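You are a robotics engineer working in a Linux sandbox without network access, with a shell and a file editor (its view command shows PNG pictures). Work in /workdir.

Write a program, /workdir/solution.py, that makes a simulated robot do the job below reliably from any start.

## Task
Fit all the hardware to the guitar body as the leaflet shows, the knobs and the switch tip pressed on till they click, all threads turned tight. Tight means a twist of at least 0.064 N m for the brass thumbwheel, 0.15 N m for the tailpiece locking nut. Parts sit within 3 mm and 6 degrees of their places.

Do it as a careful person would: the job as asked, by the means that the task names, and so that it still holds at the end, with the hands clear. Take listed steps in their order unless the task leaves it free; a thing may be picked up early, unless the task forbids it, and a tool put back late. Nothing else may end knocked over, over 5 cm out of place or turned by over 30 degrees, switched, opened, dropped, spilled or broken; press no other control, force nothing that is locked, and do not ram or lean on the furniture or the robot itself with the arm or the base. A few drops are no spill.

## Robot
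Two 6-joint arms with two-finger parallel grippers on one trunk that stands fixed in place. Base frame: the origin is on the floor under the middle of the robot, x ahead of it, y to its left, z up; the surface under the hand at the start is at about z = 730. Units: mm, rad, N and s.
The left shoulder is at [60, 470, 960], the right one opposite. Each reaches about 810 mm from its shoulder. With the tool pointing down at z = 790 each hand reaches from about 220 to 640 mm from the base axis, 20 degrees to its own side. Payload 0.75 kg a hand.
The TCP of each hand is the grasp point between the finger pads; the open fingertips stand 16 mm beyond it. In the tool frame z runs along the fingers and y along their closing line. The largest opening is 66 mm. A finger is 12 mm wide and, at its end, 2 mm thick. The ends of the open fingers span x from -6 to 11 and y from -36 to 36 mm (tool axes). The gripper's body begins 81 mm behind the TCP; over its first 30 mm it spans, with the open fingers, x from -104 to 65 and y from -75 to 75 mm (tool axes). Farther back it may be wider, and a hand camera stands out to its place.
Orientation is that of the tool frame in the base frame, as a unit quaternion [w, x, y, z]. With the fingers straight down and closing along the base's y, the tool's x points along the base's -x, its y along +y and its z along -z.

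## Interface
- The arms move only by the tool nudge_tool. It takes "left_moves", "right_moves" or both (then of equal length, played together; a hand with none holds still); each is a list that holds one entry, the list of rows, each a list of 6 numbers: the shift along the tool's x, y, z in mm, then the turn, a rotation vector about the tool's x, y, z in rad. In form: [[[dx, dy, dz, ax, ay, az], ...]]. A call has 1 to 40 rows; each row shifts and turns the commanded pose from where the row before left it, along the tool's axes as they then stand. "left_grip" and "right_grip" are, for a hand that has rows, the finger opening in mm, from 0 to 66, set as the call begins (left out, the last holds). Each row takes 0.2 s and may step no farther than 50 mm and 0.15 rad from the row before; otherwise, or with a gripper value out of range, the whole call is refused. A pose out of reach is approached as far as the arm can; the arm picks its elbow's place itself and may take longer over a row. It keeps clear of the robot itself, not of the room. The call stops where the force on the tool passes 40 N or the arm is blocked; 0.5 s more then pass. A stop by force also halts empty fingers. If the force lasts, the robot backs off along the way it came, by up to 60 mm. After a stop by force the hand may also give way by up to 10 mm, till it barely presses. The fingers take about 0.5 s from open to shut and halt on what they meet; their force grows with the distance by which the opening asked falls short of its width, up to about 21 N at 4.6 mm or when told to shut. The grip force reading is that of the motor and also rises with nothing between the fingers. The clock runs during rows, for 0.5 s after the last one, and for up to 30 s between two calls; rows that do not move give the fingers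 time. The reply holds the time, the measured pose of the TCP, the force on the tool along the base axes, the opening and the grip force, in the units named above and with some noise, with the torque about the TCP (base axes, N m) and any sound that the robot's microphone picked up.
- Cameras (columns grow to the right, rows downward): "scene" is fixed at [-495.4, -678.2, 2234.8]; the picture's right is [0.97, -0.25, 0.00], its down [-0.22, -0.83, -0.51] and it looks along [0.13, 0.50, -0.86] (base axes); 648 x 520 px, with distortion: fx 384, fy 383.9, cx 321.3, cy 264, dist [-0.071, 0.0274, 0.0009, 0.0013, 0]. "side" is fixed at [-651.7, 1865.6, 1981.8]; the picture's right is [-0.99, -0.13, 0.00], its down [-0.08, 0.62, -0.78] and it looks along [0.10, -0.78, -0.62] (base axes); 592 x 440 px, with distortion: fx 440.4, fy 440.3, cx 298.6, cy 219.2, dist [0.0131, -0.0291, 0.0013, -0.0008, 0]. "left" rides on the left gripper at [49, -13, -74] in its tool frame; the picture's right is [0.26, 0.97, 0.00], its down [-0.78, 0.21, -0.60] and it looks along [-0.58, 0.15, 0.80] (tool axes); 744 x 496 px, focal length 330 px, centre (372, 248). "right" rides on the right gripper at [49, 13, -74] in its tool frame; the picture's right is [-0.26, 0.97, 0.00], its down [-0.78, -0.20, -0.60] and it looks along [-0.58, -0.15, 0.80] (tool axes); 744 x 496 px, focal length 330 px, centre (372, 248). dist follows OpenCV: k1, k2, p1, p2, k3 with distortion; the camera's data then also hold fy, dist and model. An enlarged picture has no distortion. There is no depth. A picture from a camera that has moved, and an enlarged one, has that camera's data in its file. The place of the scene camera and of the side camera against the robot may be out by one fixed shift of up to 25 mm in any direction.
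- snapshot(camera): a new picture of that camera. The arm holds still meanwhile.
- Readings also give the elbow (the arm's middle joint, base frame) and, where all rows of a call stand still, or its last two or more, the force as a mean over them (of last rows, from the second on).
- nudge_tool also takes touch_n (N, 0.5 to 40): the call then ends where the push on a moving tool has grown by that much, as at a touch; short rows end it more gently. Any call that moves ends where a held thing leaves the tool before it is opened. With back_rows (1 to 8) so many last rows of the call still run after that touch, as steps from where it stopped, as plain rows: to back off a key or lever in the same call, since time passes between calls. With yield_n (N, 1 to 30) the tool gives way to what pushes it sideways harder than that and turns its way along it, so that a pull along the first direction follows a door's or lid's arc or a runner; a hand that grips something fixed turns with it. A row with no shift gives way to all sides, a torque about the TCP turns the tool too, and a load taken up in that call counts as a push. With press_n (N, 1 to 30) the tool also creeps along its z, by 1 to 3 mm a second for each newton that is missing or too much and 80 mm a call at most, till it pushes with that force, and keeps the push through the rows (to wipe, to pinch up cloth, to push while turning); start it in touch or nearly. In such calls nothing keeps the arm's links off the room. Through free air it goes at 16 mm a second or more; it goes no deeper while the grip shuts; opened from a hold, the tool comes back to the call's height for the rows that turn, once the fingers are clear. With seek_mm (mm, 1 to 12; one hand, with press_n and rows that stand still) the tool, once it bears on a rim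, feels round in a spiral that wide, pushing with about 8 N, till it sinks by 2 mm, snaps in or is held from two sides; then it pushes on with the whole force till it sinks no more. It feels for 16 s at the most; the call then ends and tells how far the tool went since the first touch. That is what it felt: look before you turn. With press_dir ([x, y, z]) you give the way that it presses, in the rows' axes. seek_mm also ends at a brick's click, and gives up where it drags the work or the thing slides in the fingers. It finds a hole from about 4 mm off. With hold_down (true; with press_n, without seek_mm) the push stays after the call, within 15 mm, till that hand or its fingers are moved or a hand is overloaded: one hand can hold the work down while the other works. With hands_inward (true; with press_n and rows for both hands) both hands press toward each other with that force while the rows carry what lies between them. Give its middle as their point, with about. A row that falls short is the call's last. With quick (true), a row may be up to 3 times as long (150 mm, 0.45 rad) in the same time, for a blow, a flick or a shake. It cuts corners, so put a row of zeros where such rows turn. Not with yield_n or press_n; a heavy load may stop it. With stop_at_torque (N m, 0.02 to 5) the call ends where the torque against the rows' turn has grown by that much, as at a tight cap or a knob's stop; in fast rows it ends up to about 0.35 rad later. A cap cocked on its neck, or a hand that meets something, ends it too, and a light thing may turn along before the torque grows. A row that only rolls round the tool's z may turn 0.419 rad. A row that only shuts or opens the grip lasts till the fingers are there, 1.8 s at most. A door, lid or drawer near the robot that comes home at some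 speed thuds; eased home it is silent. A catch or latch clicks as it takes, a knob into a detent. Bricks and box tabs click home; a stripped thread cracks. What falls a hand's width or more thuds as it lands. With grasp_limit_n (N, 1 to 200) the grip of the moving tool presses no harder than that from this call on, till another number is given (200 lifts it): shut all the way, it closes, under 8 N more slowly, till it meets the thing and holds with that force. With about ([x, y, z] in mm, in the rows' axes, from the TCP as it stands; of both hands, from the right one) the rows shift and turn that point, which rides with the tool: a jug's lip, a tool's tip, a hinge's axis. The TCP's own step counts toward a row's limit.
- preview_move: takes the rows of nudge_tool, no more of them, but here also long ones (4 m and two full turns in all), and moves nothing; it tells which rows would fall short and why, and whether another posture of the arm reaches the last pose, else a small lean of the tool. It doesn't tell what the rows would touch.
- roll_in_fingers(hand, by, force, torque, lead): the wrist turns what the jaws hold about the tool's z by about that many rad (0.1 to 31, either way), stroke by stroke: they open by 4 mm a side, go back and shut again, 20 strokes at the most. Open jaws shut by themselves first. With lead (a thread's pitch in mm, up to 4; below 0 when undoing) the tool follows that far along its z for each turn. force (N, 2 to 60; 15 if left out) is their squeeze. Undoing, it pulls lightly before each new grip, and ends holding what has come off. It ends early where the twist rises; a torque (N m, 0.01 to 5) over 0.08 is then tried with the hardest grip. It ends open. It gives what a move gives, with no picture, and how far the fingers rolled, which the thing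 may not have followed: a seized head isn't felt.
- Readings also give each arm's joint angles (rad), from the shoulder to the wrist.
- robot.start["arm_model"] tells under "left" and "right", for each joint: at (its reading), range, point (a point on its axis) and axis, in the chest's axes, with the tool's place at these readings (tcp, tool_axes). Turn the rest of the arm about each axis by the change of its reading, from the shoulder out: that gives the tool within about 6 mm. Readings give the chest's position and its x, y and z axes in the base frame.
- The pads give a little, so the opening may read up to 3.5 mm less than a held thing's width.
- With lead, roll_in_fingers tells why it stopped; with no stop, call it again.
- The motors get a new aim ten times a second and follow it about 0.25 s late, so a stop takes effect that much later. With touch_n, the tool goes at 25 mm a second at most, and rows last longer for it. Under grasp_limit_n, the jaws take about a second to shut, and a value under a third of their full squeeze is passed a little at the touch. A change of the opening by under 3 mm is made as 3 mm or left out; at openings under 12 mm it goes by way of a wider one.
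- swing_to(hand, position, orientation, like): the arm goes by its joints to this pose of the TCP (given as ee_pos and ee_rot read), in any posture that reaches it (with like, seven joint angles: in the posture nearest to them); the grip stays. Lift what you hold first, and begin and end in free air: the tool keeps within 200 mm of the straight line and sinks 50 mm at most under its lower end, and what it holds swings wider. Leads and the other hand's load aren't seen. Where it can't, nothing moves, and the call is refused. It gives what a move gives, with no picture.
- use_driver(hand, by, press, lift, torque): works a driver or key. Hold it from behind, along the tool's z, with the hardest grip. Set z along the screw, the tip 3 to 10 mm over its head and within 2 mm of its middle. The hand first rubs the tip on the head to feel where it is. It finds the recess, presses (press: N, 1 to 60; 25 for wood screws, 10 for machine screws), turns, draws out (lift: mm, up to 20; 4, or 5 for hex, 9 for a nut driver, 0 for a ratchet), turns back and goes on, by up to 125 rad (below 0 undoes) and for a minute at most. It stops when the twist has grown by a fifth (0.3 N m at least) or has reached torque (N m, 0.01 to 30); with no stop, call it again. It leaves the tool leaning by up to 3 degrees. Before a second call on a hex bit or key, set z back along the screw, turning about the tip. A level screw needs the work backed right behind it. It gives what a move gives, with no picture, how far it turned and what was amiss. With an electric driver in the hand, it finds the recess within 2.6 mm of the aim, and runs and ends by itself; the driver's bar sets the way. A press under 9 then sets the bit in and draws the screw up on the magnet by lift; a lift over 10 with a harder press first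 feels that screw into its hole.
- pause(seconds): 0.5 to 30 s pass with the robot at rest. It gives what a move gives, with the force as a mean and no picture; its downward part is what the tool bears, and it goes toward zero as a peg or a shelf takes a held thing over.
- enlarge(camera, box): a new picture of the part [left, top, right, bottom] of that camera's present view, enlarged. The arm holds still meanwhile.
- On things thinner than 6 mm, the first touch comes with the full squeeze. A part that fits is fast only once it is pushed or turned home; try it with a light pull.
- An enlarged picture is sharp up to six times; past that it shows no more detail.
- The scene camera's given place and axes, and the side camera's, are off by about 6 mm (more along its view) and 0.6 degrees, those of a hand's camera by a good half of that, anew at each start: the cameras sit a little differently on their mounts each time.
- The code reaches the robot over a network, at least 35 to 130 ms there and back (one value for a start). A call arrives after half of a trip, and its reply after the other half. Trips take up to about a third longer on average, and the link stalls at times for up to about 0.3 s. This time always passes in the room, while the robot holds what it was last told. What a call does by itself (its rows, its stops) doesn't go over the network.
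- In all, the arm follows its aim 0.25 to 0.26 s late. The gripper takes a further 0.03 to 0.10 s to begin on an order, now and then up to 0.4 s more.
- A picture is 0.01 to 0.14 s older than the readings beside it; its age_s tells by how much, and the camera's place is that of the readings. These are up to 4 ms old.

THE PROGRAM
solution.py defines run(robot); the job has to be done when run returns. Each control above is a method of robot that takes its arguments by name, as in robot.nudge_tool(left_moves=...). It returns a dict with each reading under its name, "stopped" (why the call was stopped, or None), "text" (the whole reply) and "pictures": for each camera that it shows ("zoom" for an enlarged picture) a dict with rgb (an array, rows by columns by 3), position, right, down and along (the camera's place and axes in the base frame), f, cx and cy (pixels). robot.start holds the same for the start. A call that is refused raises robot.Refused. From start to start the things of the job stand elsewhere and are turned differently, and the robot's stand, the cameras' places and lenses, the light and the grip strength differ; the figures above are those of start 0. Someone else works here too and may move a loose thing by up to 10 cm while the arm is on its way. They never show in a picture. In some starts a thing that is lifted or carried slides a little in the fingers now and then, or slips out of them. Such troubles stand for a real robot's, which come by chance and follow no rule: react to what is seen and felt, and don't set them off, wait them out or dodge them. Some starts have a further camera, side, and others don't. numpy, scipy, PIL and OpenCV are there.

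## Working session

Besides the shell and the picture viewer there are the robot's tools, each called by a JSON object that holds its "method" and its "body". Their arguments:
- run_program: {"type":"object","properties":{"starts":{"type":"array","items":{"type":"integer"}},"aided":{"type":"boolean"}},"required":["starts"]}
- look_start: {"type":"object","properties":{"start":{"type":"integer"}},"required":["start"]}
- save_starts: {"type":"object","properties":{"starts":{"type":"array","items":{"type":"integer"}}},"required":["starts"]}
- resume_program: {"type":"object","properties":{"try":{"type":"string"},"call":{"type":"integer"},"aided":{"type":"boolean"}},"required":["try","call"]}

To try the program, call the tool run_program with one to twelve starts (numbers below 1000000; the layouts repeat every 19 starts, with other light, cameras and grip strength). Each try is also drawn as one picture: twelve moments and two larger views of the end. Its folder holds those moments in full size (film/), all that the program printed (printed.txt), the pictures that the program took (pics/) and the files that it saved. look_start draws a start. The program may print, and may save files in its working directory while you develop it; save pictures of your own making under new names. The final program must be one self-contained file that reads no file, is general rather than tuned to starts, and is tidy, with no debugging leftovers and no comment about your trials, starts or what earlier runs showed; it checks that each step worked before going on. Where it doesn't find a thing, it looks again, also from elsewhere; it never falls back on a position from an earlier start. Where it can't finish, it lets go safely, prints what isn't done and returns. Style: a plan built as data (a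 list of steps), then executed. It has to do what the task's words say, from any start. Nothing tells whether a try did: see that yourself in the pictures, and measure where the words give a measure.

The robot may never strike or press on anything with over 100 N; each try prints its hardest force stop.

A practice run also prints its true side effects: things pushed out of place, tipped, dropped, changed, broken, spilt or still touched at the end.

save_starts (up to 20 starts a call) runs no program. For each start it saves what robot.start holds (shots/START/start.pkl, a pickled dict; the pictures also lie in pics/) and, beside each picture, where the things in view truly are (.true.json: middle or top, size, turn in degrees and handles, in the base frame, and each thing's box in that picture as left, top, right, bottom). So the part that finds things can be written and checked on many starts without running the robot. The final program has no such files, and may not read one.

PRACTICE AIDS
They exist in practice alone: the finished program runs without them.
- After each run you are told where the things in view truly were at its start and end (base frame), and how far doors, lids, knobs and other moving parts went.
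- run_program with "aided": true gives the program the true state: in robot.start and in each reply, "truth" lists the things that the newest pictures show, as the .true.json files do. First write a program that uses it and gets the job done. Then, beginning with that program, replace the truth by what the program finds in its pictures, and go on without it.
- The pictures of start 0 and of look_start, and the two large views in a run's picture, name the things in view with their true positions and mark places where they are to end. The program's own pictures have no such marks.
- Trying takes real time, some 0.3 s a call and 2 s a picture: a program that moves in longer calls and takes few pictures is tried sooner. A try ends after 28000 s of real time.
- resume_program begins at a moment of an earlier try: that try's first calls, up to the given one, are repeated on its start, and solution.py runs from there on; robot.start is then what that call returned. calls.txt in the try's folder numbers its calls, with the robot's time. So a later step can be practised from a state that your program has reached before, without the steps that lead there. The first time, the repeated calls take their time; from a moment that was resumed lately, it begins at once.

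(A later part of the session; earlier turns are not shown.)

```bash
cd /workdir; cat src/k_job.py; cat dev/x21.py; cat dev/x22.py
```

```text
# ----------------------------------------------------------------------------
# The job.
# ----------------------------------------------------------------------------
@dataclass
class Step:
    kind: Kind
    place: tuple
    entry: float        # heights of the part's underside: where it meets its place,
    loose: float        # where it is let go,
    seat: float         # and where it ends
    fasten: str
    colour: str = ""
    twist: float = 0.0      # N m, to make it tight
    pitch: float = 0.0
    push: float = 0.0       # N, to start it onto its place
    snap: float = 0.0       # N, to make it click

    def __str__(self):
        return f"{self.colour} {self.kind.name} at {self.place}".strip()


PLAN = [
    *[Step(WHEEL, xy, 62.5, 48.7, 43.7, "screw", twist=0.064, pitch=0.78) for xy in POSTS],
    Step(BRIDGE, (0, 48), 62.5, 49.5, 49.5, "lay"),
    *[Step(SHIM, xy, TOP, 38.5, FLOOR, "sink") for xy in CAVITIES],
    *[Step(PICKUP, xy, TOP, 33.5, 33.5, "lay") for xy in CAVITIES],
    *[Step(SURROUND, xy, 53.0, TOP, TOP, "lay") for xy in CAVITIES],
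    Step(TAILPIECE, (0, 102), 64.0, 45.0, 45.0, "lay"),
    *[Step(NUT, xy, 64.0, 62.6, 56.9, "screw", twist=0.15, pitch=0.9) for xy in STUDS],
    *[Step(KNOB, xy, 54.0, 45.9, 44.5, "click", "white", snap=14) for xy in VOLUME_POTS],
    *[Step(KNOB, xy, 54.0, 45.9, 44.5, "click", "black", snap=14) for xy in TONE_POTS],
    Step(TIP, SWITCH, 59.0, 52.5, 48.5, "click", push=8, snap=11),
]

EVERYWHERE = grid(-195, 195, -480, 480, 30)
ENDS = np.array([xy for xy in grid(-195, 165, -450, 450, 30)
                 if height_at(BARE, xy) < FLOOR and not -200 < xy[1] < 0])


class Job:
    def __init__(self, robot, plan):
        self.robot, self.left_to_do, self.bench = robot, list(plan), Bench()
        self.arms = [Arm(robot, side) for side in ("left", "right")]
        self.arm = None             # the one at work; the other is parked
        self.last_seen = None       # where a part went missing
        self.stocked = False        # whether the bench has been looked over

    def use(self, arm):
        if self.arm not in (arm, None):
            park(self.arm)
        self.arm = arm
        if not arm.awake:
            wake(arm, self.bench)
        return arm

    def begin(self):
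        for arm in self.arms:
            arm.calibrate_mount(self.robot.start["pictures"][arm.side])
            arm.swing(parked(arm))

    # -- Finding the parts

    def loose(self, kind):
        return [p for p in self.bench.parts if p.kind is kind and not p.fitted]

    def missing(self, kinds=KINDS):
        return [k for k in kinds if len(self.loose(k)) < sum(step.kind is k for step in self.left_to_do)]

    def take_stock(self, kinds):
        """Looks, ever farther, till every part of these kinds that is still needed is known."""
        rounds = [(ENDS, 230), (EVERYWHERE, 230), (EVERYWHERE, 170)]
        if self.last_seen is not None:
            rounds.insert(0, (EVERYWHERE[np.linalg.norm(EVERYWHERE - self.last_seen[:2], axis=1) < 125], 210))
        for places, distance in rounds:
            for arm in sorted(self.arms, key=lambda a: a is not self.arm):
                mine = places[(places[:, 1] > -60) == (arm.side == "left")]
                if len(mine) and self.missing(kinds):
                    self.search(self.use(arm), mine, distance)
        self.last_seen = None

    def search(self, arm, places, distance):
        levels = (8, 50) if height_at(BARE, places).max() > FLOOR else (8,)
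        found = recognise(tour(arm, self.bench, places, distance), self.bench, self.bench.parts, levels)
        doubtful = []
        for part in sorted(found, key=lambda p: -p.merit):
            if part.merit > 0.58 and part.kind in self.missing():
                self.bench.parts.append(part)
            elif part.kind.round and not any(overlap(part, p, 8) for p in self.bench.parts if not p.kind.round):
                doubtful.append(part)
        for part in doubtful[:6]:
            if any(kind.round for kind in self.missing()) and (arm.side == "left" or self.stocked or part.merit > 0.45):
                with suppress(Lost):
                    part = self.inspect(part)
                    if part.kind in self.missing():
                        self.bench.parts.append(part)

    def peer(self, middle, radius, way):
        arms = self.arms[::-1] if middle[1] < -60 else self.arms
        with suppress(Lost):
            return peer(self.use(arms[0]), self.bench, middle, radius, way)
        return peer(self.use(arms[1]), self.bench, middle, radius, way)

    def inspect(self, part):
        """Looks at a small part closely from two sides: what it is, how it lies, and where its hole is."""
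        for attempt in range(2):
            axis = unit(part.T[:3, 2] * (1, 1, 0))
            ways = (axis, -axis) if abs(part.T[2, 2]) < 0.6 else heading(np.array([0.6, 2.6]) + attempt)
            views = [self.peer(part.middle, 25, (0.85 + 0.4 * attempt) * way - EZ) for way in ways]
            part = identify(views, part.middle, self.bench.heights(loose=False))
            orient(views, part)
            real = part.merit > 0.3 and not is_false(views, part) and not is_fixture(part)
            if real and (part.oriented or attempt or part.kind is WHEEL):
                return part
        raise Lost(f"no part is to be seen at {part.middle.round()}")

    def part_for(self, step):
        if not self.stocked or self.last_seen is not None or not self.loose(step.kind):
            self.take_stock([step.kind] if self.stocked else KINDS)
            self.stocked = True
        parts = self.loose(step.kind)
        if step.colour and sorted(p.colour for p in parts) != sorted(s.colour for s in self.left_to_do if s.colour):
            self.take_stock([step.kind])
            for part in self.loose(step.kind):
                with suppress(Lost):
                    part.colour = self.inspect(part).colour
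        parts = [p for p in self.loose(step.kind) if p.colour == step.colour]
        if not parts:
            raise Trouble(f"no {step.kind.name} is to be found")
        return min(parts, key=lambda p: norm(p.middle[:2] - step.place))

    # -- Fitting one part

    def seat_of(self, step):
        """A surround goes where its pickup is; all else where the leaflet says."""
        for part in self.bench.parts:
            if step.kind is SURROUND and part.kind is PICKUP and part.fitted and norm(part.T[:2, 3] - step.place) < 3:
                return pose((*part.T[:2, 3], step.seat), about_axis(2, np.arctan2(part.T[1, 0], part.T[0, 0])))
        return pose((*step.place, step.seat))

    def carry(self, step, part):
        """Brings a part onto its place, by way of other places where one hold won't do."""
        for _ in range(7):
            if part.kind in CAPS and not part.oriented and abs(part.T[2, 2]) < 0.6:
                seen = self.inspect(part)
                part.kind, part.T, part.colour, part.oriented = seen.kind, seen.T, seen.colour, seen.oriented
                if (part.kind, part.colour) != (step.kind, step.colour):
                    raise Trouble(f"that is a {part.kind.name}")
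            route = Route(self.arms, self.bench, part, at_height(self.seat_of(step), step.loose))
            arm = self.use(route.arm)
            if pick(route, self.bench, part):
                T, home = route.next_stop()
                if home:
                    insert(arm, self.bench, T, step.entry, step.push)
                    if not step.push:
                        lower(arm, T, 2.5)
                    return
                set_down(arm, self.bench, T)
        raise Trouble(f"the {part.kind.name} doesn't get to its place")

    def fit(self, step):
        part = self.part_for(step)
        try:
            if norm(part.T[:2, 3] - step.place) > 2.5 or part.T[2, 3] > step.entry - 1 or part.T[2, 2] < 0.96:
                self.carry(step, part)
            getattr(self, step.fasten)(step, part)
        except Lost:
            self.last_seen = part.middle
            self.bench.parts.remove(part)
            raise
        part.fitted = True

    def close_ups(self, part):
        """Enlarged pictures of a part, one after another: from where the hand is, then from elsewhere."""
        self.arm.grip(66)
        if norm(apply(self.arm.tool, PAD) - part.middle) < 75:
            yield zoom_on(self.arm, self.bench, part)
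        for way in (EY, -EX):
            yield self.peer(part.middle, 0.6 * part.kind.length + 12, 0.8 * way - EZ)

    def measure(self, step, part):
        """Sees how a part sits on its place. Tells whether it is home."""
        kind, seat = part.kind, self.seat_of(step)
        part.T = seat = seat if kind.round else min(seat @ spins(kind), key=lambda T: norm(gap(T, part.T)[3:]))
        home, near, far = [0.7, 0.7, 0.3, 0.006, 0.006, 0.03], (5, 3, 2), (16, 10, 6, 4, 3, 2)
        starts = [(seat, home, near), (seat, home, far)]
        starts += [(at_height(seat, z), [0.7, 0.7, 2, 0.04, 0.04, 0.03], far) for z in (step.seat, step.loose + 2)]
        cocked = [pose((*step.place, step.entry - 1), rot(way * lean * DEG))
                  for way, lean in product(heading(np.arange(10) * np.pi / 5), (18, 45)) if kind in CAPS]
        for zoom in self.close_ups(part):
            fits = [fit_edges([zoom], kind.edges, *start) for start in starts]
            fit = max(fits, key=lambda f: f.support + 0.06 * (f is fits[0] or f is fits[1]))
            if fit.support < 0.55:
                fits = [fit_edges([zoom], kind.edges, T, [0.7, 0.7, 1, 0.15, 0.15, 0.03], far[1:]) for T in cocked]
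                fit = max([fit] + fits, key=lambda f: f.support + 0.25 * (f is fit))
            if fit.support > 0.4:
                break
        else:
            raise Lost(f"the {step} isn't to be seen there")
        off, part.T = gap(seat, fit.T), fit.T
        self.dev = zoom, fit, off
        if part.T[2, 2] < 0.96:
            raise Trouble(f"the {step} sits askew")
        return norm(off[:2]) < 2.2 and abs(off[2]) < 1.5 and norm(off[3:5]) < 4 * DEG

    def tamp(self, part, point, forces, over=None):
        """Presses on a point with the tips of the shut fingers. Gives the height at which they rest."""
        space = Space(self.bench, part, width=0)
        poses = pose(point) @ spins(KNOB) @ np.array([poke(a * DEG) for a in range(-42, 49, 6) if a])[:, None]
        costs = np.array([space.costs(arm, poses) + 0.3 * (arm is not self.arm) for arm in self.arms])
        best = np.unravel_index(costs.argmin(), costs.shape)
        if np.isinf(costs[best]):
            raise Trouble(f"no hand can press on the {part.kind.name}")
        arm, T = self.use(self.arms[best[0]]), poses[best[1:]]
        tip = apply(inverse(T), point)
        hover(arm, self.bench, T, 20, grip=0)
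        look(arm, self.bench)
        reach(arm, shifted(T, 4 * EZ), tip, (1.0, 2))
        for depth in (-1, -3):
            arm.move(shifted(T, depth * EZ), 2, tip, learn=0)
        arm.press(forces, tip, point[:2] if over is None else over)
        height = apply(arm.tool, tip)[2]
        arm.ease()
        arm.move(drawn_in(arm, shifted(T, HOVER * EZ)), 8)
        return height

    def lay(self, step, part):
        if self.arm.held:
            self.arm.push(3, part.T[:3, 3])
            let_go(self.arm, self.bench)
        for _ in range(3):
            if self.measure(step, part):
                return
            kind = part.kind
            top = apply(part.T, kind.points * (0.9 if kind is SURROUND else 0.6) + (kind.height + kind.crown) * EZ)
            self.tamp(part, top[top[:, 2].argmax()], [8])
        raise Trouble(f"the {step} doesn't lie flat")

    def sink(self, step, part):
        """The fingers don't fit in the cavity: the part is let down into it and then pressed flat."""
        if self.arm.held:
            let_go(self.arm, self.bench)
        part.T, top = self.seat_of(step), step.seat + part.kind.height
        for x in (0, 20, -20, 0):
            height = self.tamp(part, np.r_[step.place, top] + x * EX, [6]) - top
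            if height < -2:
                raise Lost(f"the {step} isn't there")
            if height < 2.5 and x == 0:
                return
        raise Trouble(f"the {step} doesn't lie flat")

    def click(self, step, part):
        """Presses a part on, first while it is held and then, if it hasn't clicked, with the fingertips."""
        forces = step.snap * np.linspace(0.75, 1.55, 9)
        if self.arm.held and not self.arm.clicks:
            with suppress(Trouble):
                coax(self.arm, forces)
        if self.arm.held:
            let_go(self.arm, self.bench)
        for harder in (1, 1, 1.15, 1.3, None):
            home = self.measure(step, part)
            if any(arm.clicks for arm in self.arms) or home and not harder:
                return
            if harder:
                self.tamp(part, apply(part.T, 2 * part.kind.middle), harder * forces, step.place)
        raise Trouble(f"the {step} doesn't click home")

    def screw(self, step, part):
        if self.arm.held:
            self.arm.push(3, part.T[:3, 3])
            let_go(self.arm, self.bench)
        part.T = self.seat_of(step)
        screwing = Screwing(self.arms, self.bench, step, part)
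        self.use(screwing.arm)
        if not screwing.work():
            print(f"{step}: it turns no farther, but the twist could not be felt")

    # -- The whole

    def put_away(self, arm):
        """Puts down what a hand holds: on a free place, else where it came from, else where it is."""
        with suppress(Trouble):
            space = Space(self.bench, arm.held)
            stops, costs = map(np.array, zip((arm.held.origin, 1), *space.stages(arm.held.kind)))
            set_down(arm, self.bench, best_stop(arm, space, stops, costs)[0])
        if holds_on(arm):
            with suppress(Trouble):
                set_down(arm, self.bench, arm.held.origin)
        if holds_on(arm):
            with suppress(Trouble):
                lower(arm, at_height(held_at(arm), TABLE), 0)
            let_go(arm, self.bench)

    def recover(self):
        """Empties the hand and brings it clear."""
        arm = self.arm
        if holds_on(arm):
            self.put_away(arm)
        if arm.held:
            arm.held, self.last_seen = None, arm.tool[:3, 3]
        arm.grip(min(arm.opening + 10, 66))
        rise(arm)

    def attempt(self, step):
        """Tries a step till it is done, some times at the most. Tells whether it is."""
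        for arm in self.arms:
            arm.clicks, arm.mishaps = 0, []
            arm.jolt(2)
        for _ in range(6):
            try:
                self.fit(step)
                return True
            except Exception as trouble:
                print(f"{step}: {trouble}")
                if not isinstance(trouble, Lost) and self.arm:
                    self.arm.mishaps.append(self.arm.tool)
            with suppress(Exception):
                self.recover()
        return False

    def work(self):
        self.begin()
        while self.left_to_do and self.attempt(self.left_to_do[0]):
            self.left_to_do.pop(0)
        for _ in range(3):
            with suppress(Trouble):
                return park(self.arm)


def run(robot):
    job = Job(robot, PLAN)
    try:
        job.work()
    finally:
        for step in job.left_to_do:
            print("not done:", step)
CAP = 3000
def load_state(path, robot):
    class U(pickle.Unpickler):
        def persistent_load(s, i): return robot if i[0] == 'robot' else globals()[i[1]]
    return U(open(path, 'rb')).load()
def tyaw(s):
    y = yaw(s); return int(y[4:]) if y else None
class Rig:
    def __init__(r, job, k=10):
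        step = PLAN[k]; part = min((p for p in job.bench.parts if p.kind is NUT), key=lambda p: norm(p.middle[:2] - step.place))
        r.s = s = Screwing(job.arms, job.bench, step, part); job.use(s.arm); s.z = step.seat; r.arm = s.arm
        hover(r.arm, s.bench, s.at(0), 14, grip=s.wide); look(r.arm, s.bench); r.n = 0
        r.c = np.r_[step.place, step.seat + 9]
    def at(r, n, up=0, pry=0):
        s = r.s; k = int(np.floor(n)); T = blend(s.poses[k], s.poses[min(k + 1, len(s.poses) - 1)], n - k)
        return shifted(turned(T, pry * DEG * unit(cross(T[:3, 1], EZ)), r.c), up * EZ)
    def go(r, poses, **k): r.arm.follow(r.arm.joints_for(poses), learn=0, **k)
    def hold(r, n, up=0):
        r.arm.ease(grip=r.s.wide)
        r.go([r.at(r.n, u) for u in (2, 6, 10, 14)] + [r.at(k, 14) for k in np.linspace(r.n, n, int(abs(n - r.n)) + 2)])
        look(r.arm, r.s.bench); descend(r.arm, r.at(n, up)); r.arm.grip(0); r.n, r.up = n, up
        for a in ARMS: a.jolt()
    def sweep(r, n, step=1, pry=0):
        r.go([r.at(k, r.up, pry) for k in np.linspace(r.n, n, int(np.ceil(abs(n - r.n) / step)) + 1)[1:]]); r.n = n
    def tw(r, n=3):
        v = [r.arm.twist]
        for _ in range(n - 1): r.arm.send([r.arm.aim]); v.append(r.arm.twist)
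        return np.mean(v)
    def gf(r): return LOG[-1][4].get(r.arm.side + '_gripper_force') if LOG[-1][0] == 'call' else LOG[-2][4].get(r.arm.side + '_gripper_force')
    def st(r, n=3): t = r.tw(n); return '%s:%d/%.1f' % (tyaw(r.s), 100 * t, r.arm.opening)
def run(robot):
    ROB.append(Tap(robot))
    try:
        job = load_state(STATE, ROB[0]); ARMS[0] = job.arm; experiment(Rig(job))
    except BaseException: traceback.print_exc(limit=-4, file=__import__('sys').stdout)
    save_log()
STATE = '/workdir/runs/036_start425/state356.pkl'
def experiment(r):
    L, R = arms = r.s.arms; park(L); print('awake', L.awake, R.awake)
    def at(arm, d):
        s = 1 if arm is L else -1
        return pose((-60, -100 + s * d, 380), pointing(-s * np.pi / 2, 1.5708))
    for arm in arms:
        arm.on_guitar = False
        q = arm.joints_for(at(arm, 120)); print(q, arm.chain.room(q)); arm.swing(arm.holding(q))
    L.grip(0); R.grip(66)
    for arm in arms: arm.move(at(arm, 40), 10); arm.move(at(arm, 10), 5); print(arm.tool[:3, 3], arm.chain.forward(arm.q)[:3, 3])
    R.view(); R.grip(0); print('width', R.opening)
    for arm in arms: arm.ease()
    R.view(); out = []; base = L.aim.copy()
    def send(a):
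        q = base.copy(); q[5] += a
        rep = L.read(L.call('nudge_tool', left_moves=[L.rows_for([q])])); R.read(rep); L.aim = q
        z = L.chain.forward(L.q)[:3, 2]
        return [a, L.q[5], R.q[5], L.torque @ z, R.torque @ z, R.opening]
    for a in np.r_[np.arange(0, 0.25, 0.015), np.arange(0.25, -0.25, -0.015), np.arange(-0.25, 0.25, 0.015), np.arange(0.25, 0, -0.015)]:
        out.append(np.mean([send(a) for _ in range(3)], 0))
    np.save('two.npy', out); R.grip(66)
```

```bash
cd /workdir; cat src/d_arm.py
```

```text
# ----------------------------------------------------------------------------
# One arm: its kinematics, what its readings are off by, and how its soft joints are led.
# ----------------------------------------------------------------------------
JOINTS = [0, 1, 3, 4, 5, 6]
DOWN = np.diag([-1.0, 1.0, -1.0])
LEAST_BEND = 0.36                                           # of the elbow; straighter is out of reach
FRICTION = np.array([5.3, 5, 5, 1.5, 1.2, 4.3]) * 1e-3      # how far an aim must lead an unloaded joint
LEAST_STEP = np.array([1.5, 1.5, 1.5, 0, 0, 1.5]) * 1e-3
DROOP = np.array([0, 40, 29, 150, 45, 0]) * 1e-6            # for each mm of the hand's lever
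STIFFNESS = np.array([43, 265, 227, 10.4, 37, 10.4]) * 1e3  # N mm / rad
JOLT = np.array([0.35, 0.35, 0.0012])                       # how far a grip or a push may slide the guitar
WRIST_FRICTION = 0.085                                      # N m
LOCAL_ERROR = np.array([0.9, 0.9, 0.7, 0.004, 0.004, 0.004])
# The robot keeps these balls about its hand off the plate that it stands on, and off its waists.
BALLS = np.array([(-4, 0, -19, 73), (-2, 39, -84, 72), (-2, -39, -84, 72), (-97, 0, -119, 50), (0, 0, -200, 77)])
PLATE_FRONT, PLATE_TOP, WAIST_RADIUS, WAIST_TOP = 147, 820, 72, 891


def about_axis(k, a):
    """Rotation matrices about the k-th axis."""
    a = np.asarray(a, float)
    R = np.zeros(a.shape + (3, 3))
    i, j = (k + 1) % 3, (k + 2) % 3
    R[..., k, k] = 1
    R[..., i, i] = R[..., j, j] = np.cos(a)
    R[..., j, i] = np.sin(a)
    R[..., i, j] = -np.sin(a)
    return R


def pointing(azimuth, tilt):
    """Tool axes for fingers that lean from straight down toward an azimuth, closing level."""
    return about_axis(2, azimuth) @ about_axis(1, -np.asarray(tilt, float)) @ DOWN


def frame_of(picture):
    axes = np.array([picture["right"], picture["down"], picture["along"]]).T
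    return pose(picture["position"], Rotation.from_matrix(axes).as_matrix())


class Chain:
    """Waist, shoulder, elbow and a ball wrist, with all angles counted right-handed."""

    def __init__(self, model, chest):
        point = np.array(model["point"])[JOINTS] + chest
        mirror = np.sign(model["axis"][0][2])
        self.sign = np.array([mirror, 1, 1, mirror, 1, mirror])
        self.start = np.array(model["at"])[JOINTS] * self.sign
        self.limits = np.sort(np.array(model["range"])[JOINTS] * self.sign[:, None], axis=1)
        self.shoulder = point[1]
        upper = (point[2] - point[1]) @ about_axis(2, self.start[0])
        self.upper, self.crook = norm(upper), np.arctan2(upper[0], upper[2]) - self.start[1]
        self.fore, self.hand = norm(point[4] - point[2]), norm(np.array(model["tcp"]) + chest - point[4])
        self.keep_off = 12.0

    def links(self, q):
        """For one set of joint angles or many: the tool's pose, and each joint's axis and a point on it."""
        q = np.moveaxis(q, -1, 0)
        waist = about_axis(2, q[0])
        fore = waist @ about_axis(1, q[1] + q[2])
        rolled = fore @ about_axis(2, q[3])
        R = rolled @ about_axis(1, q[4]) @ about_axis(2, q[5])
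        elbow = self.shoulder + self.upper * (waist @ about_axis(1, q[1] + self.crook))[..., 2]
        wrist = elbow + self.fore * fore[..., 2]
        axes = [EZ, waist[..., 1], waist[..., 1], fore[..., 2], rolled[..., 1], R[..., 2]]
        return poses_of(wrist + self.hand * R[..., 2], R), axes, [self.shoulder] * 2 + [elbow] + [wrist] * 3

    def forward(self, q):
        return self.links(q)[0]

    def jacobian(self, q, point=(0, 0, 0)):
        """How a point, given in the tool's frame, shifts and turns with each joint."""
        T, axes, points = self.links(q)
        return np.hstack([cross(axes, apply(T, point) - points), axes]).T

    def wrist_for(self, T):
        return T[..., :3, 3] - self.hand * T[..., :3, 2] - self.shoulder

    def inverse(self, T):
        """Joint angles for one pose or many; the elbow is straight where they are too far."""
        R, wrist = T[..., :3, :3], self.wrist_for(T)
        a, b = self.upper, self.fore
        bend = np.arccos(np.clip(((wrist ** 2).sum(-1) - a * a - b * b) / (2 * a * b), -1, 1))
        waist = np.arctan2(wrist[..., 1], wrist[..., 0])
        lean = (np.arctan2(np.hypot(wrist[..., 0], wrist[..., 1]), wrist[..., 2])
                - np.arctan2(b * np.sin(bend), a + b * np.cos(bend)))
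        M = np.swapaxes(about_axis(2, waist) @ about_axis(1, lean + bend), -1, -2) @ R
        return np.stack([waist, lean - self.crook, bend + self.crook, np.arctan2(M[..., 1, 2], M[..., 0, 2]),
                         np.arccos(np.clip(M[..., 2, 2], -1, 1)), np.arctan2(M[..., 2, 1], -M[..., 2, 0])], -1)

    def room(self, q):
        """How far, in rad or 100 mm, joint angles are from a limit, a stretched posture or the robot itself."""
        inside = np.minimum(q - self.limits[:, 0], self.limits[:, 1] - q).min(-1) - 0.05
        x, y, z = np.moveaxis(carried(self.forward(q), BALLS[:, :3]), -1, 0)
        aside = np.hypot(x - self.shoulder[0], y - self.shoulder[1]) - WAIST_RADIUS
        clear = np.minimum(np.hypot(short_of(PLATE_FRONT, x), short_of(PLATE_TOP, z)),
                           np.hypot(short_of(0, aside), short_of(WAIST_TOP, z))) - BALLS[:, 3]
        clear = clear.min(-1) - self.keep_off
        return np.minimum.reduce([inside, q[..., 2] - self.crook - LEAST_BEND, q[..., 4] - 0.3,
                                  1.5 - abs(q[..., 3]), clear / 100, clear / 40])


class Arm:
    def __init__(self, robot, side):
        self.robot, self.side = robot, side
        self.chain = Chain(robot.start["arm_model"][side], np.array(robot.start["chest position"]).round(-1))
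        self.q = self.chain.start.copy()                # as read
        self.aim = self.q.copy()                        # as commanded
        self.command = self.chain.forward(self.aim)
        self.slack = np.zeros((2, 6))                   # learnt: more lead, going back and forth
        self.opening = robot.start[side + "_gripper_width"]
        self.force, self.torque, self.heard = np.zeros(3), np.zeros(3), ""
        self.held, self.awake, self.clicks = None, False, 0
        self.mishaps = []                               # poses at which something went wrong
        self.mount = inverse(self.chain.forward(self.q)) @ frame_of(robot.start["pictures"][side])
        self.given_mount = self.mount
        # The error of the readings: joint offsets, the base's place against the board, an offset
        # of the tool, a remainder that holds only near where it was seen, and the guitar's slide.
        self.error = np.zeros(24)
        self.error[6:9] = -450, 0, -739
        self.cov = np.diag(np.r_[0.06, 0.015, 0.015, [0.05] * 3, 100, 100, 12,
                                 [0.8] * 3, [0.004] * 3, LOCAL_ERROR, JOLT] ** 2)
        self.seen_at = self.q
        self.on_guitar = True       # whether poses count from the guitar or from the board

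    # -- Where the tool truly is

    def slide(self, error):
        x, y, yaw = error[21:] * self.on_guitar
        return pose((x, y, 0), about_axis(2, yaw))

    def jolt(self, times=1):
        """Allows for the guitar having slid on its board."""
        self.cov[21:, 21:] += times * np.diag(JOLT ** 2)

    def tool_at(self, q, error=None):
        e = self.error if error is None else error
        T = self.chain.forward(q + e[:6]) @ pose(e[9:12], rot(e[12:15]))
        return self.slide(e) @ pose(T[:3, 3] + e[6:9] + e[15:18], rot(e[18:21]) @ T[:3, :3])

    @property
    def tool(self):
        return self.tool_at(self.q)

    def as_read(self, T):
        """Where the arm's own kinematics have the tool when it truly is at pose T."""
        e, T = self.error, inverse(self.slide(self.error)) @ np.array(T)
        T[..., :3, 3] -= e[6:9] + e[15:18]
        T[..., :3, :3] = rot(-e[18:21]) @ T[..., :3, :3]
        return T @ inverse(pose(e[9:12], rot(e[12:15])))

    def joints_for(self, T):
        return self.chain.inverse(self.as_read(T)) - self.error[:6]

    def room(self, T):
        return self.chain.room(self.joints_for(T))

    def doubt(self):
        """Ages the remainder. Gives how the tool's pose hangs on the error, and its covariance."""
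        keep, fresh = np.ones(24), np.zeros(24)
        keep[15:21], fresh[15:21] = 0.985 * np.exp(-norm(self.q - self.seen_at) / 0.8), LOCAL_ERROR
        self.error, self.seen_at = self.error * keep, self.q
        self.cov = self.cov * np.outer(keep, keep) + np.diag((1 - keep ** 2) * fresh ** 2)
        T = self.tool
        H = np.array([gap(T, self.tool_at(self.q, self.error + 1e-5 * e)) for e in np.eye(24)]).T / 1e-5
        return H, H @ self.cov @ H.T

    def correct(self, H, prior, T, posterior):
        """Takes in that the tool was seen at pose T."""
        gain = self.cov @ H.T @ np.linalg.inv(prior)
        for _ in range(3):
            self.error = self.error + gain @ gap(self.tool, T)
        self.cov = self.cov - gain @ (prior - posterior) @ gain.T

    # -- Calls to the robot

    def read(self, reply):
        """Takes a reply's readings. Joints, elbow and tool together give finer angles than each."""
        value = {k[len(self.side) + 1:]: np.array(v) for k, v in reply.items() if k.startswith(self.side + "_")}
        q = value["joint angles"][JOINTS] * self.chain.sign
        T, axes, points = self.chain.links(q)
        measured = pose(value["ee_pos"], Rotation.from_quat(np.roll(value["ee_rot"], -1)).as_matrix())
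        elbow = cross(axes, points[2] - np.array(points)).T * (np.arange(6) < 2)
        noise = np.r_[[4e-4] * 6, [0.08] * 3, [8e-4] * 3, [0.08] * 3]
        A = np.vstack([np.eye(6), self.chain.jacobian(q), elbow]) / noise[:, None]
        b = np.r_[np.zeros(6), gap(T, measured), value["elbow"] - points[2]] / noise
        self.q = q + np.linalg.lstsq(A, b, rcond=None)[0]
        self.opening = float(value["gripper_width"])
        self.force = value.get("mean force", value["contact_force"])
        self.torque = value["wrist_torque"]
        self.heard = reply["text"]
        self.clicks += any(sound in reply["text"].partition("heard")[2] for sound in ("snap", "click"))
        return reply

    def rows_for(self, aims):
        """Rows that lead through these aims. What rounding leaves out of one row goes into the next."""
        rows = []
        for aim in aims:
            goal = self.chain.forward(aim)
            step = gap(self.command, goal)
            count = int(max(norm(step[:3]) / 49, norm(step[3:]) / 0.148)) + 1
            for left in range(count, 0, -1):
                local = inverse(self.command) @ blend(self.command, goal, 1 / left)
                row = np.r_[local[:3, 3].round(1), rotvec(local[:3, :3]).round(4)]
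                row *= norm(step[:3]) > 0.09 or norm(step[3:]) > 1e-4
                self.command = self.command @ pose(row[:3], rot(row[3:]))
                rows.append(row.tolist())
        return rows

    def call(self, control, **arguments):
        try:
            return getattr(self.robot, control)(**arguments)
        except self.robot.Refused as refusal:
            raise Trouble(f"{control} was refused: {refusal}") from None

    def send(self, aims, grip=None):
        """Plays these aims as rows."""
        rows = self.rows_for(aims)
        options = {} if grip is None else {self.side + "_grip": float(np.clip(grip, 0, 66))}
        try:
            for first in range(0, len(rows), 40):
                reply = self.read(self.call("nudge_tool", **{self.side + "_moves": [rows[first:first + 40]]}, **options))
                if reply["stopped"]:
                    raise Trouble(f"the {self.side} arm was stopped: {reply['stopped']}")
                if "out of reach" in reply["text"]:
                    self.chain.keep_off += 6 * ("body" in reply["text"])
                    raise Trouble(f"the {self.side} arm fell short")
        except Trouble:
            self.stand()
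            raise
        self.aim = np.array(aims[-1])

    def swing(self, q):
        """Goes to these joint angles by an absolute command, so that the aim is known."""
        T = self.chain.forward(q)
        like = np.insert(q * self.chain.sign, 2, 0.0)
        self.read(self.call("swing_to", hand=self.side, position=T[:3, 3].tolist(), like=like.tolist(),
                            orientation=np.roll(Rotation.from_matrix(T[:3, :3]).as_quat(), 1).tolist()))
        self.aim, self.command = np.array(q), T

    def holding(self, q, way=0):
        """The aim that brings joints to these angles the given way, or holds them there at ease."""
        droop = DROOP * self.chain.jacobian(q, (0, 0, -130))[2]
        lead = FRICTION + 0.38 * abs(droop) + np.diff(self.slack, axis=0)[0] / 2
        return q + droop + self.slack.mean(0) + way * lead

    def stand(self):
        """Takes up again after a stop, which leaves the aim unknown."""
        self.aim, self.command = self.q, self.chain.forward(self.q)
        with suppress(Trouble):
            self.swing(self.holding(self.q))

    def ease(self, grip=None):
        """Stops pushing."""
        self.send([self.holding(self.q)], grip)

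    def grip(self, opening):
        self.send([self.aim], opening)

    # -- Moves

    def follow(self, path, grip=None, learn=0.2):
        """Leads the joints through these angles, each by what its friction takes."""
        aims, last, way = [], self.q, np.zeros(6)
        for q in path:
            moves = abs(q - last) > np.where(np.sign(q - last) == way, 0, LEAST_STEP)
            way, last = np.where(moves, np.sign(q - last), way), np.where(moves, q, last)
            aims.append(self.holding(last, way))
        self.send(aims + aims[-1:], grip)
        steady = np.clip(self.q[2] - self.chain.crook - 0.2, 0.2, 0.8)      # a stretched arm scatters more
        lesson = learn * steady * np.clip(last - self.q, -0.01, 0.01) * np.array([way < 0, way > 0])
        self.slack = np.clip(self.slack + lesson, -0.007, 0.007)

    def line(self, T, step=12.0, about=(0, 0, 0)):
        """Joint angles along a straight way from here to pose T, easing out at its end."""
        pivot = pose(about)
        start, goal = self.tool @ pivot, T @ pivot
        way = gap(start, goal)
        count = int(np.ceil(1.5 * max(norm(way[:3]) / step, norm(way[3:]) / 0.13, 0.1)))
        shares = np.arange(1, count + 1) / count
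        shares = 1.5 * shares - 0.5 * shares ** 3
        path = self.joints_for([blend(start, goal, s) @ inverse(pivot) for s in shares])
        if self.chain.room(path).min() < -0.2 or abs(np.diff(np.vstack([self.q, path]), axis=0)).max() > 1.0:
            raise Trouble(f"the {self.side} arm can't reach there")
        # The wrist makes up for waist and elbow moves that are too small to be made well.
        idle = (abs(path - self.q).max(0) < 0.004) & np.array([1, 0, 1, 0, 0, 0], bool)
        J = self.chain.jacobian(self.q, about)[[0, 1, 2, 5]]
        path[:, ~idle] += (path - self.q)[:, idle] @ (np.linalg.pinv(J[:, ~idle]) @ J[:, idle]).T
        path[:, idle] = self.q[idle]
        return path

    def move(self, T, step=12.0, about=(0, 0, 0), **how):
        self.follow(self.line(T, step, about), **how)

    def push(self, force, about, aside=(0, 0), R=None):
        """Pushes down through a point of the tool, and draws that point aside."""
        R = self.tool[:3, :3] if R is None else R
        goal = apply(self.tool, about) + np.r_[np.clip(aside, -3, 3), -0.7]
        q = self.joints_for(pose(goal - R @ about, R))
        bend = -force * self.chain.jacobian(self.q + self.error[:6], about)[2] / STIFFNESS
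        aim = self.holding(q, np.tanh((q - self.q) / 0.001)) + bend
        self.send([(self.aim + aim) / 2, aim, aim])

    def press(self, forces, about, over):
        """Pushes with these forces in turn till something clicks, and keeps the point over its place."""
        R, owed = self.tool[:3, :3], np.zeros(2)
        for force in forces:
            miss = over - apply(self.tool, about)[:2]
            if self.clicks or norm(miss) > 4:
                return
            owed = np.clip(0.7 * owed + 0.4 * miss, -1.2, 1.2)
            self.push(force, about, miss + owed, R)

    @property
    def twist(self):
        """The torque about the upright with which a thing in the fingers resists being screwed down."""
        axis = self.tool[:3, 2]
        return (self.torque @ axis + WRIST_FRICTION) / axis[2]

    # -- Pictures

    def view(self, box=None, f=None):
        """A picture of the hand's camera, posed in the work frame, with the fingers masked."""
        if box is None:
            picture = self.call("snapshot", camera=self.side)["pictures"][self.side]
        else:
            picture = self.call("enlarge", camera=self.side, box=box)["pictures"]["zoom"]
        view = View(picture, self.mount, min(f / picture["f"], 1.0) if f else 1.0)
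        view.hidden = view.mask(finger_solids(self.opening), view.f / 130)
        view.T = self.tool @ self.mount
        return view

    def calibrate_mount(self, picture):
        """Finds how the camera sits on the hand from where it sees the open fingers. Tells how well it fits."""
        view, E, fits = View(picture, self.given_mount), finger_edges(self.opening), []
        for nearer in (0, -4, 4, -8, 8, -12, 12):
            guess = pose(view.T[:3, 2] * nearer)
            shift, _ = best_shift(view, moved(E, guess), 36)
            guess = shifted(guess, view.T[:3, :3] @ np.r_[shift, 0] * 100 / view.f)
            fits.append(fit_edges([view], E, guess, [5] * 3 + [0.004] * 3, (10, 5, 3, 2, 2), mean=np.eye(4), noise=0.5))
        fit = max(fits, key=lambda f: f.support)
        self.mount = view.T = inverse(fit.T) @ self.given_mount
        view.hidden = view.mask(finger_solids(66), 18)
        self.open_view = view
        return fit.support
```

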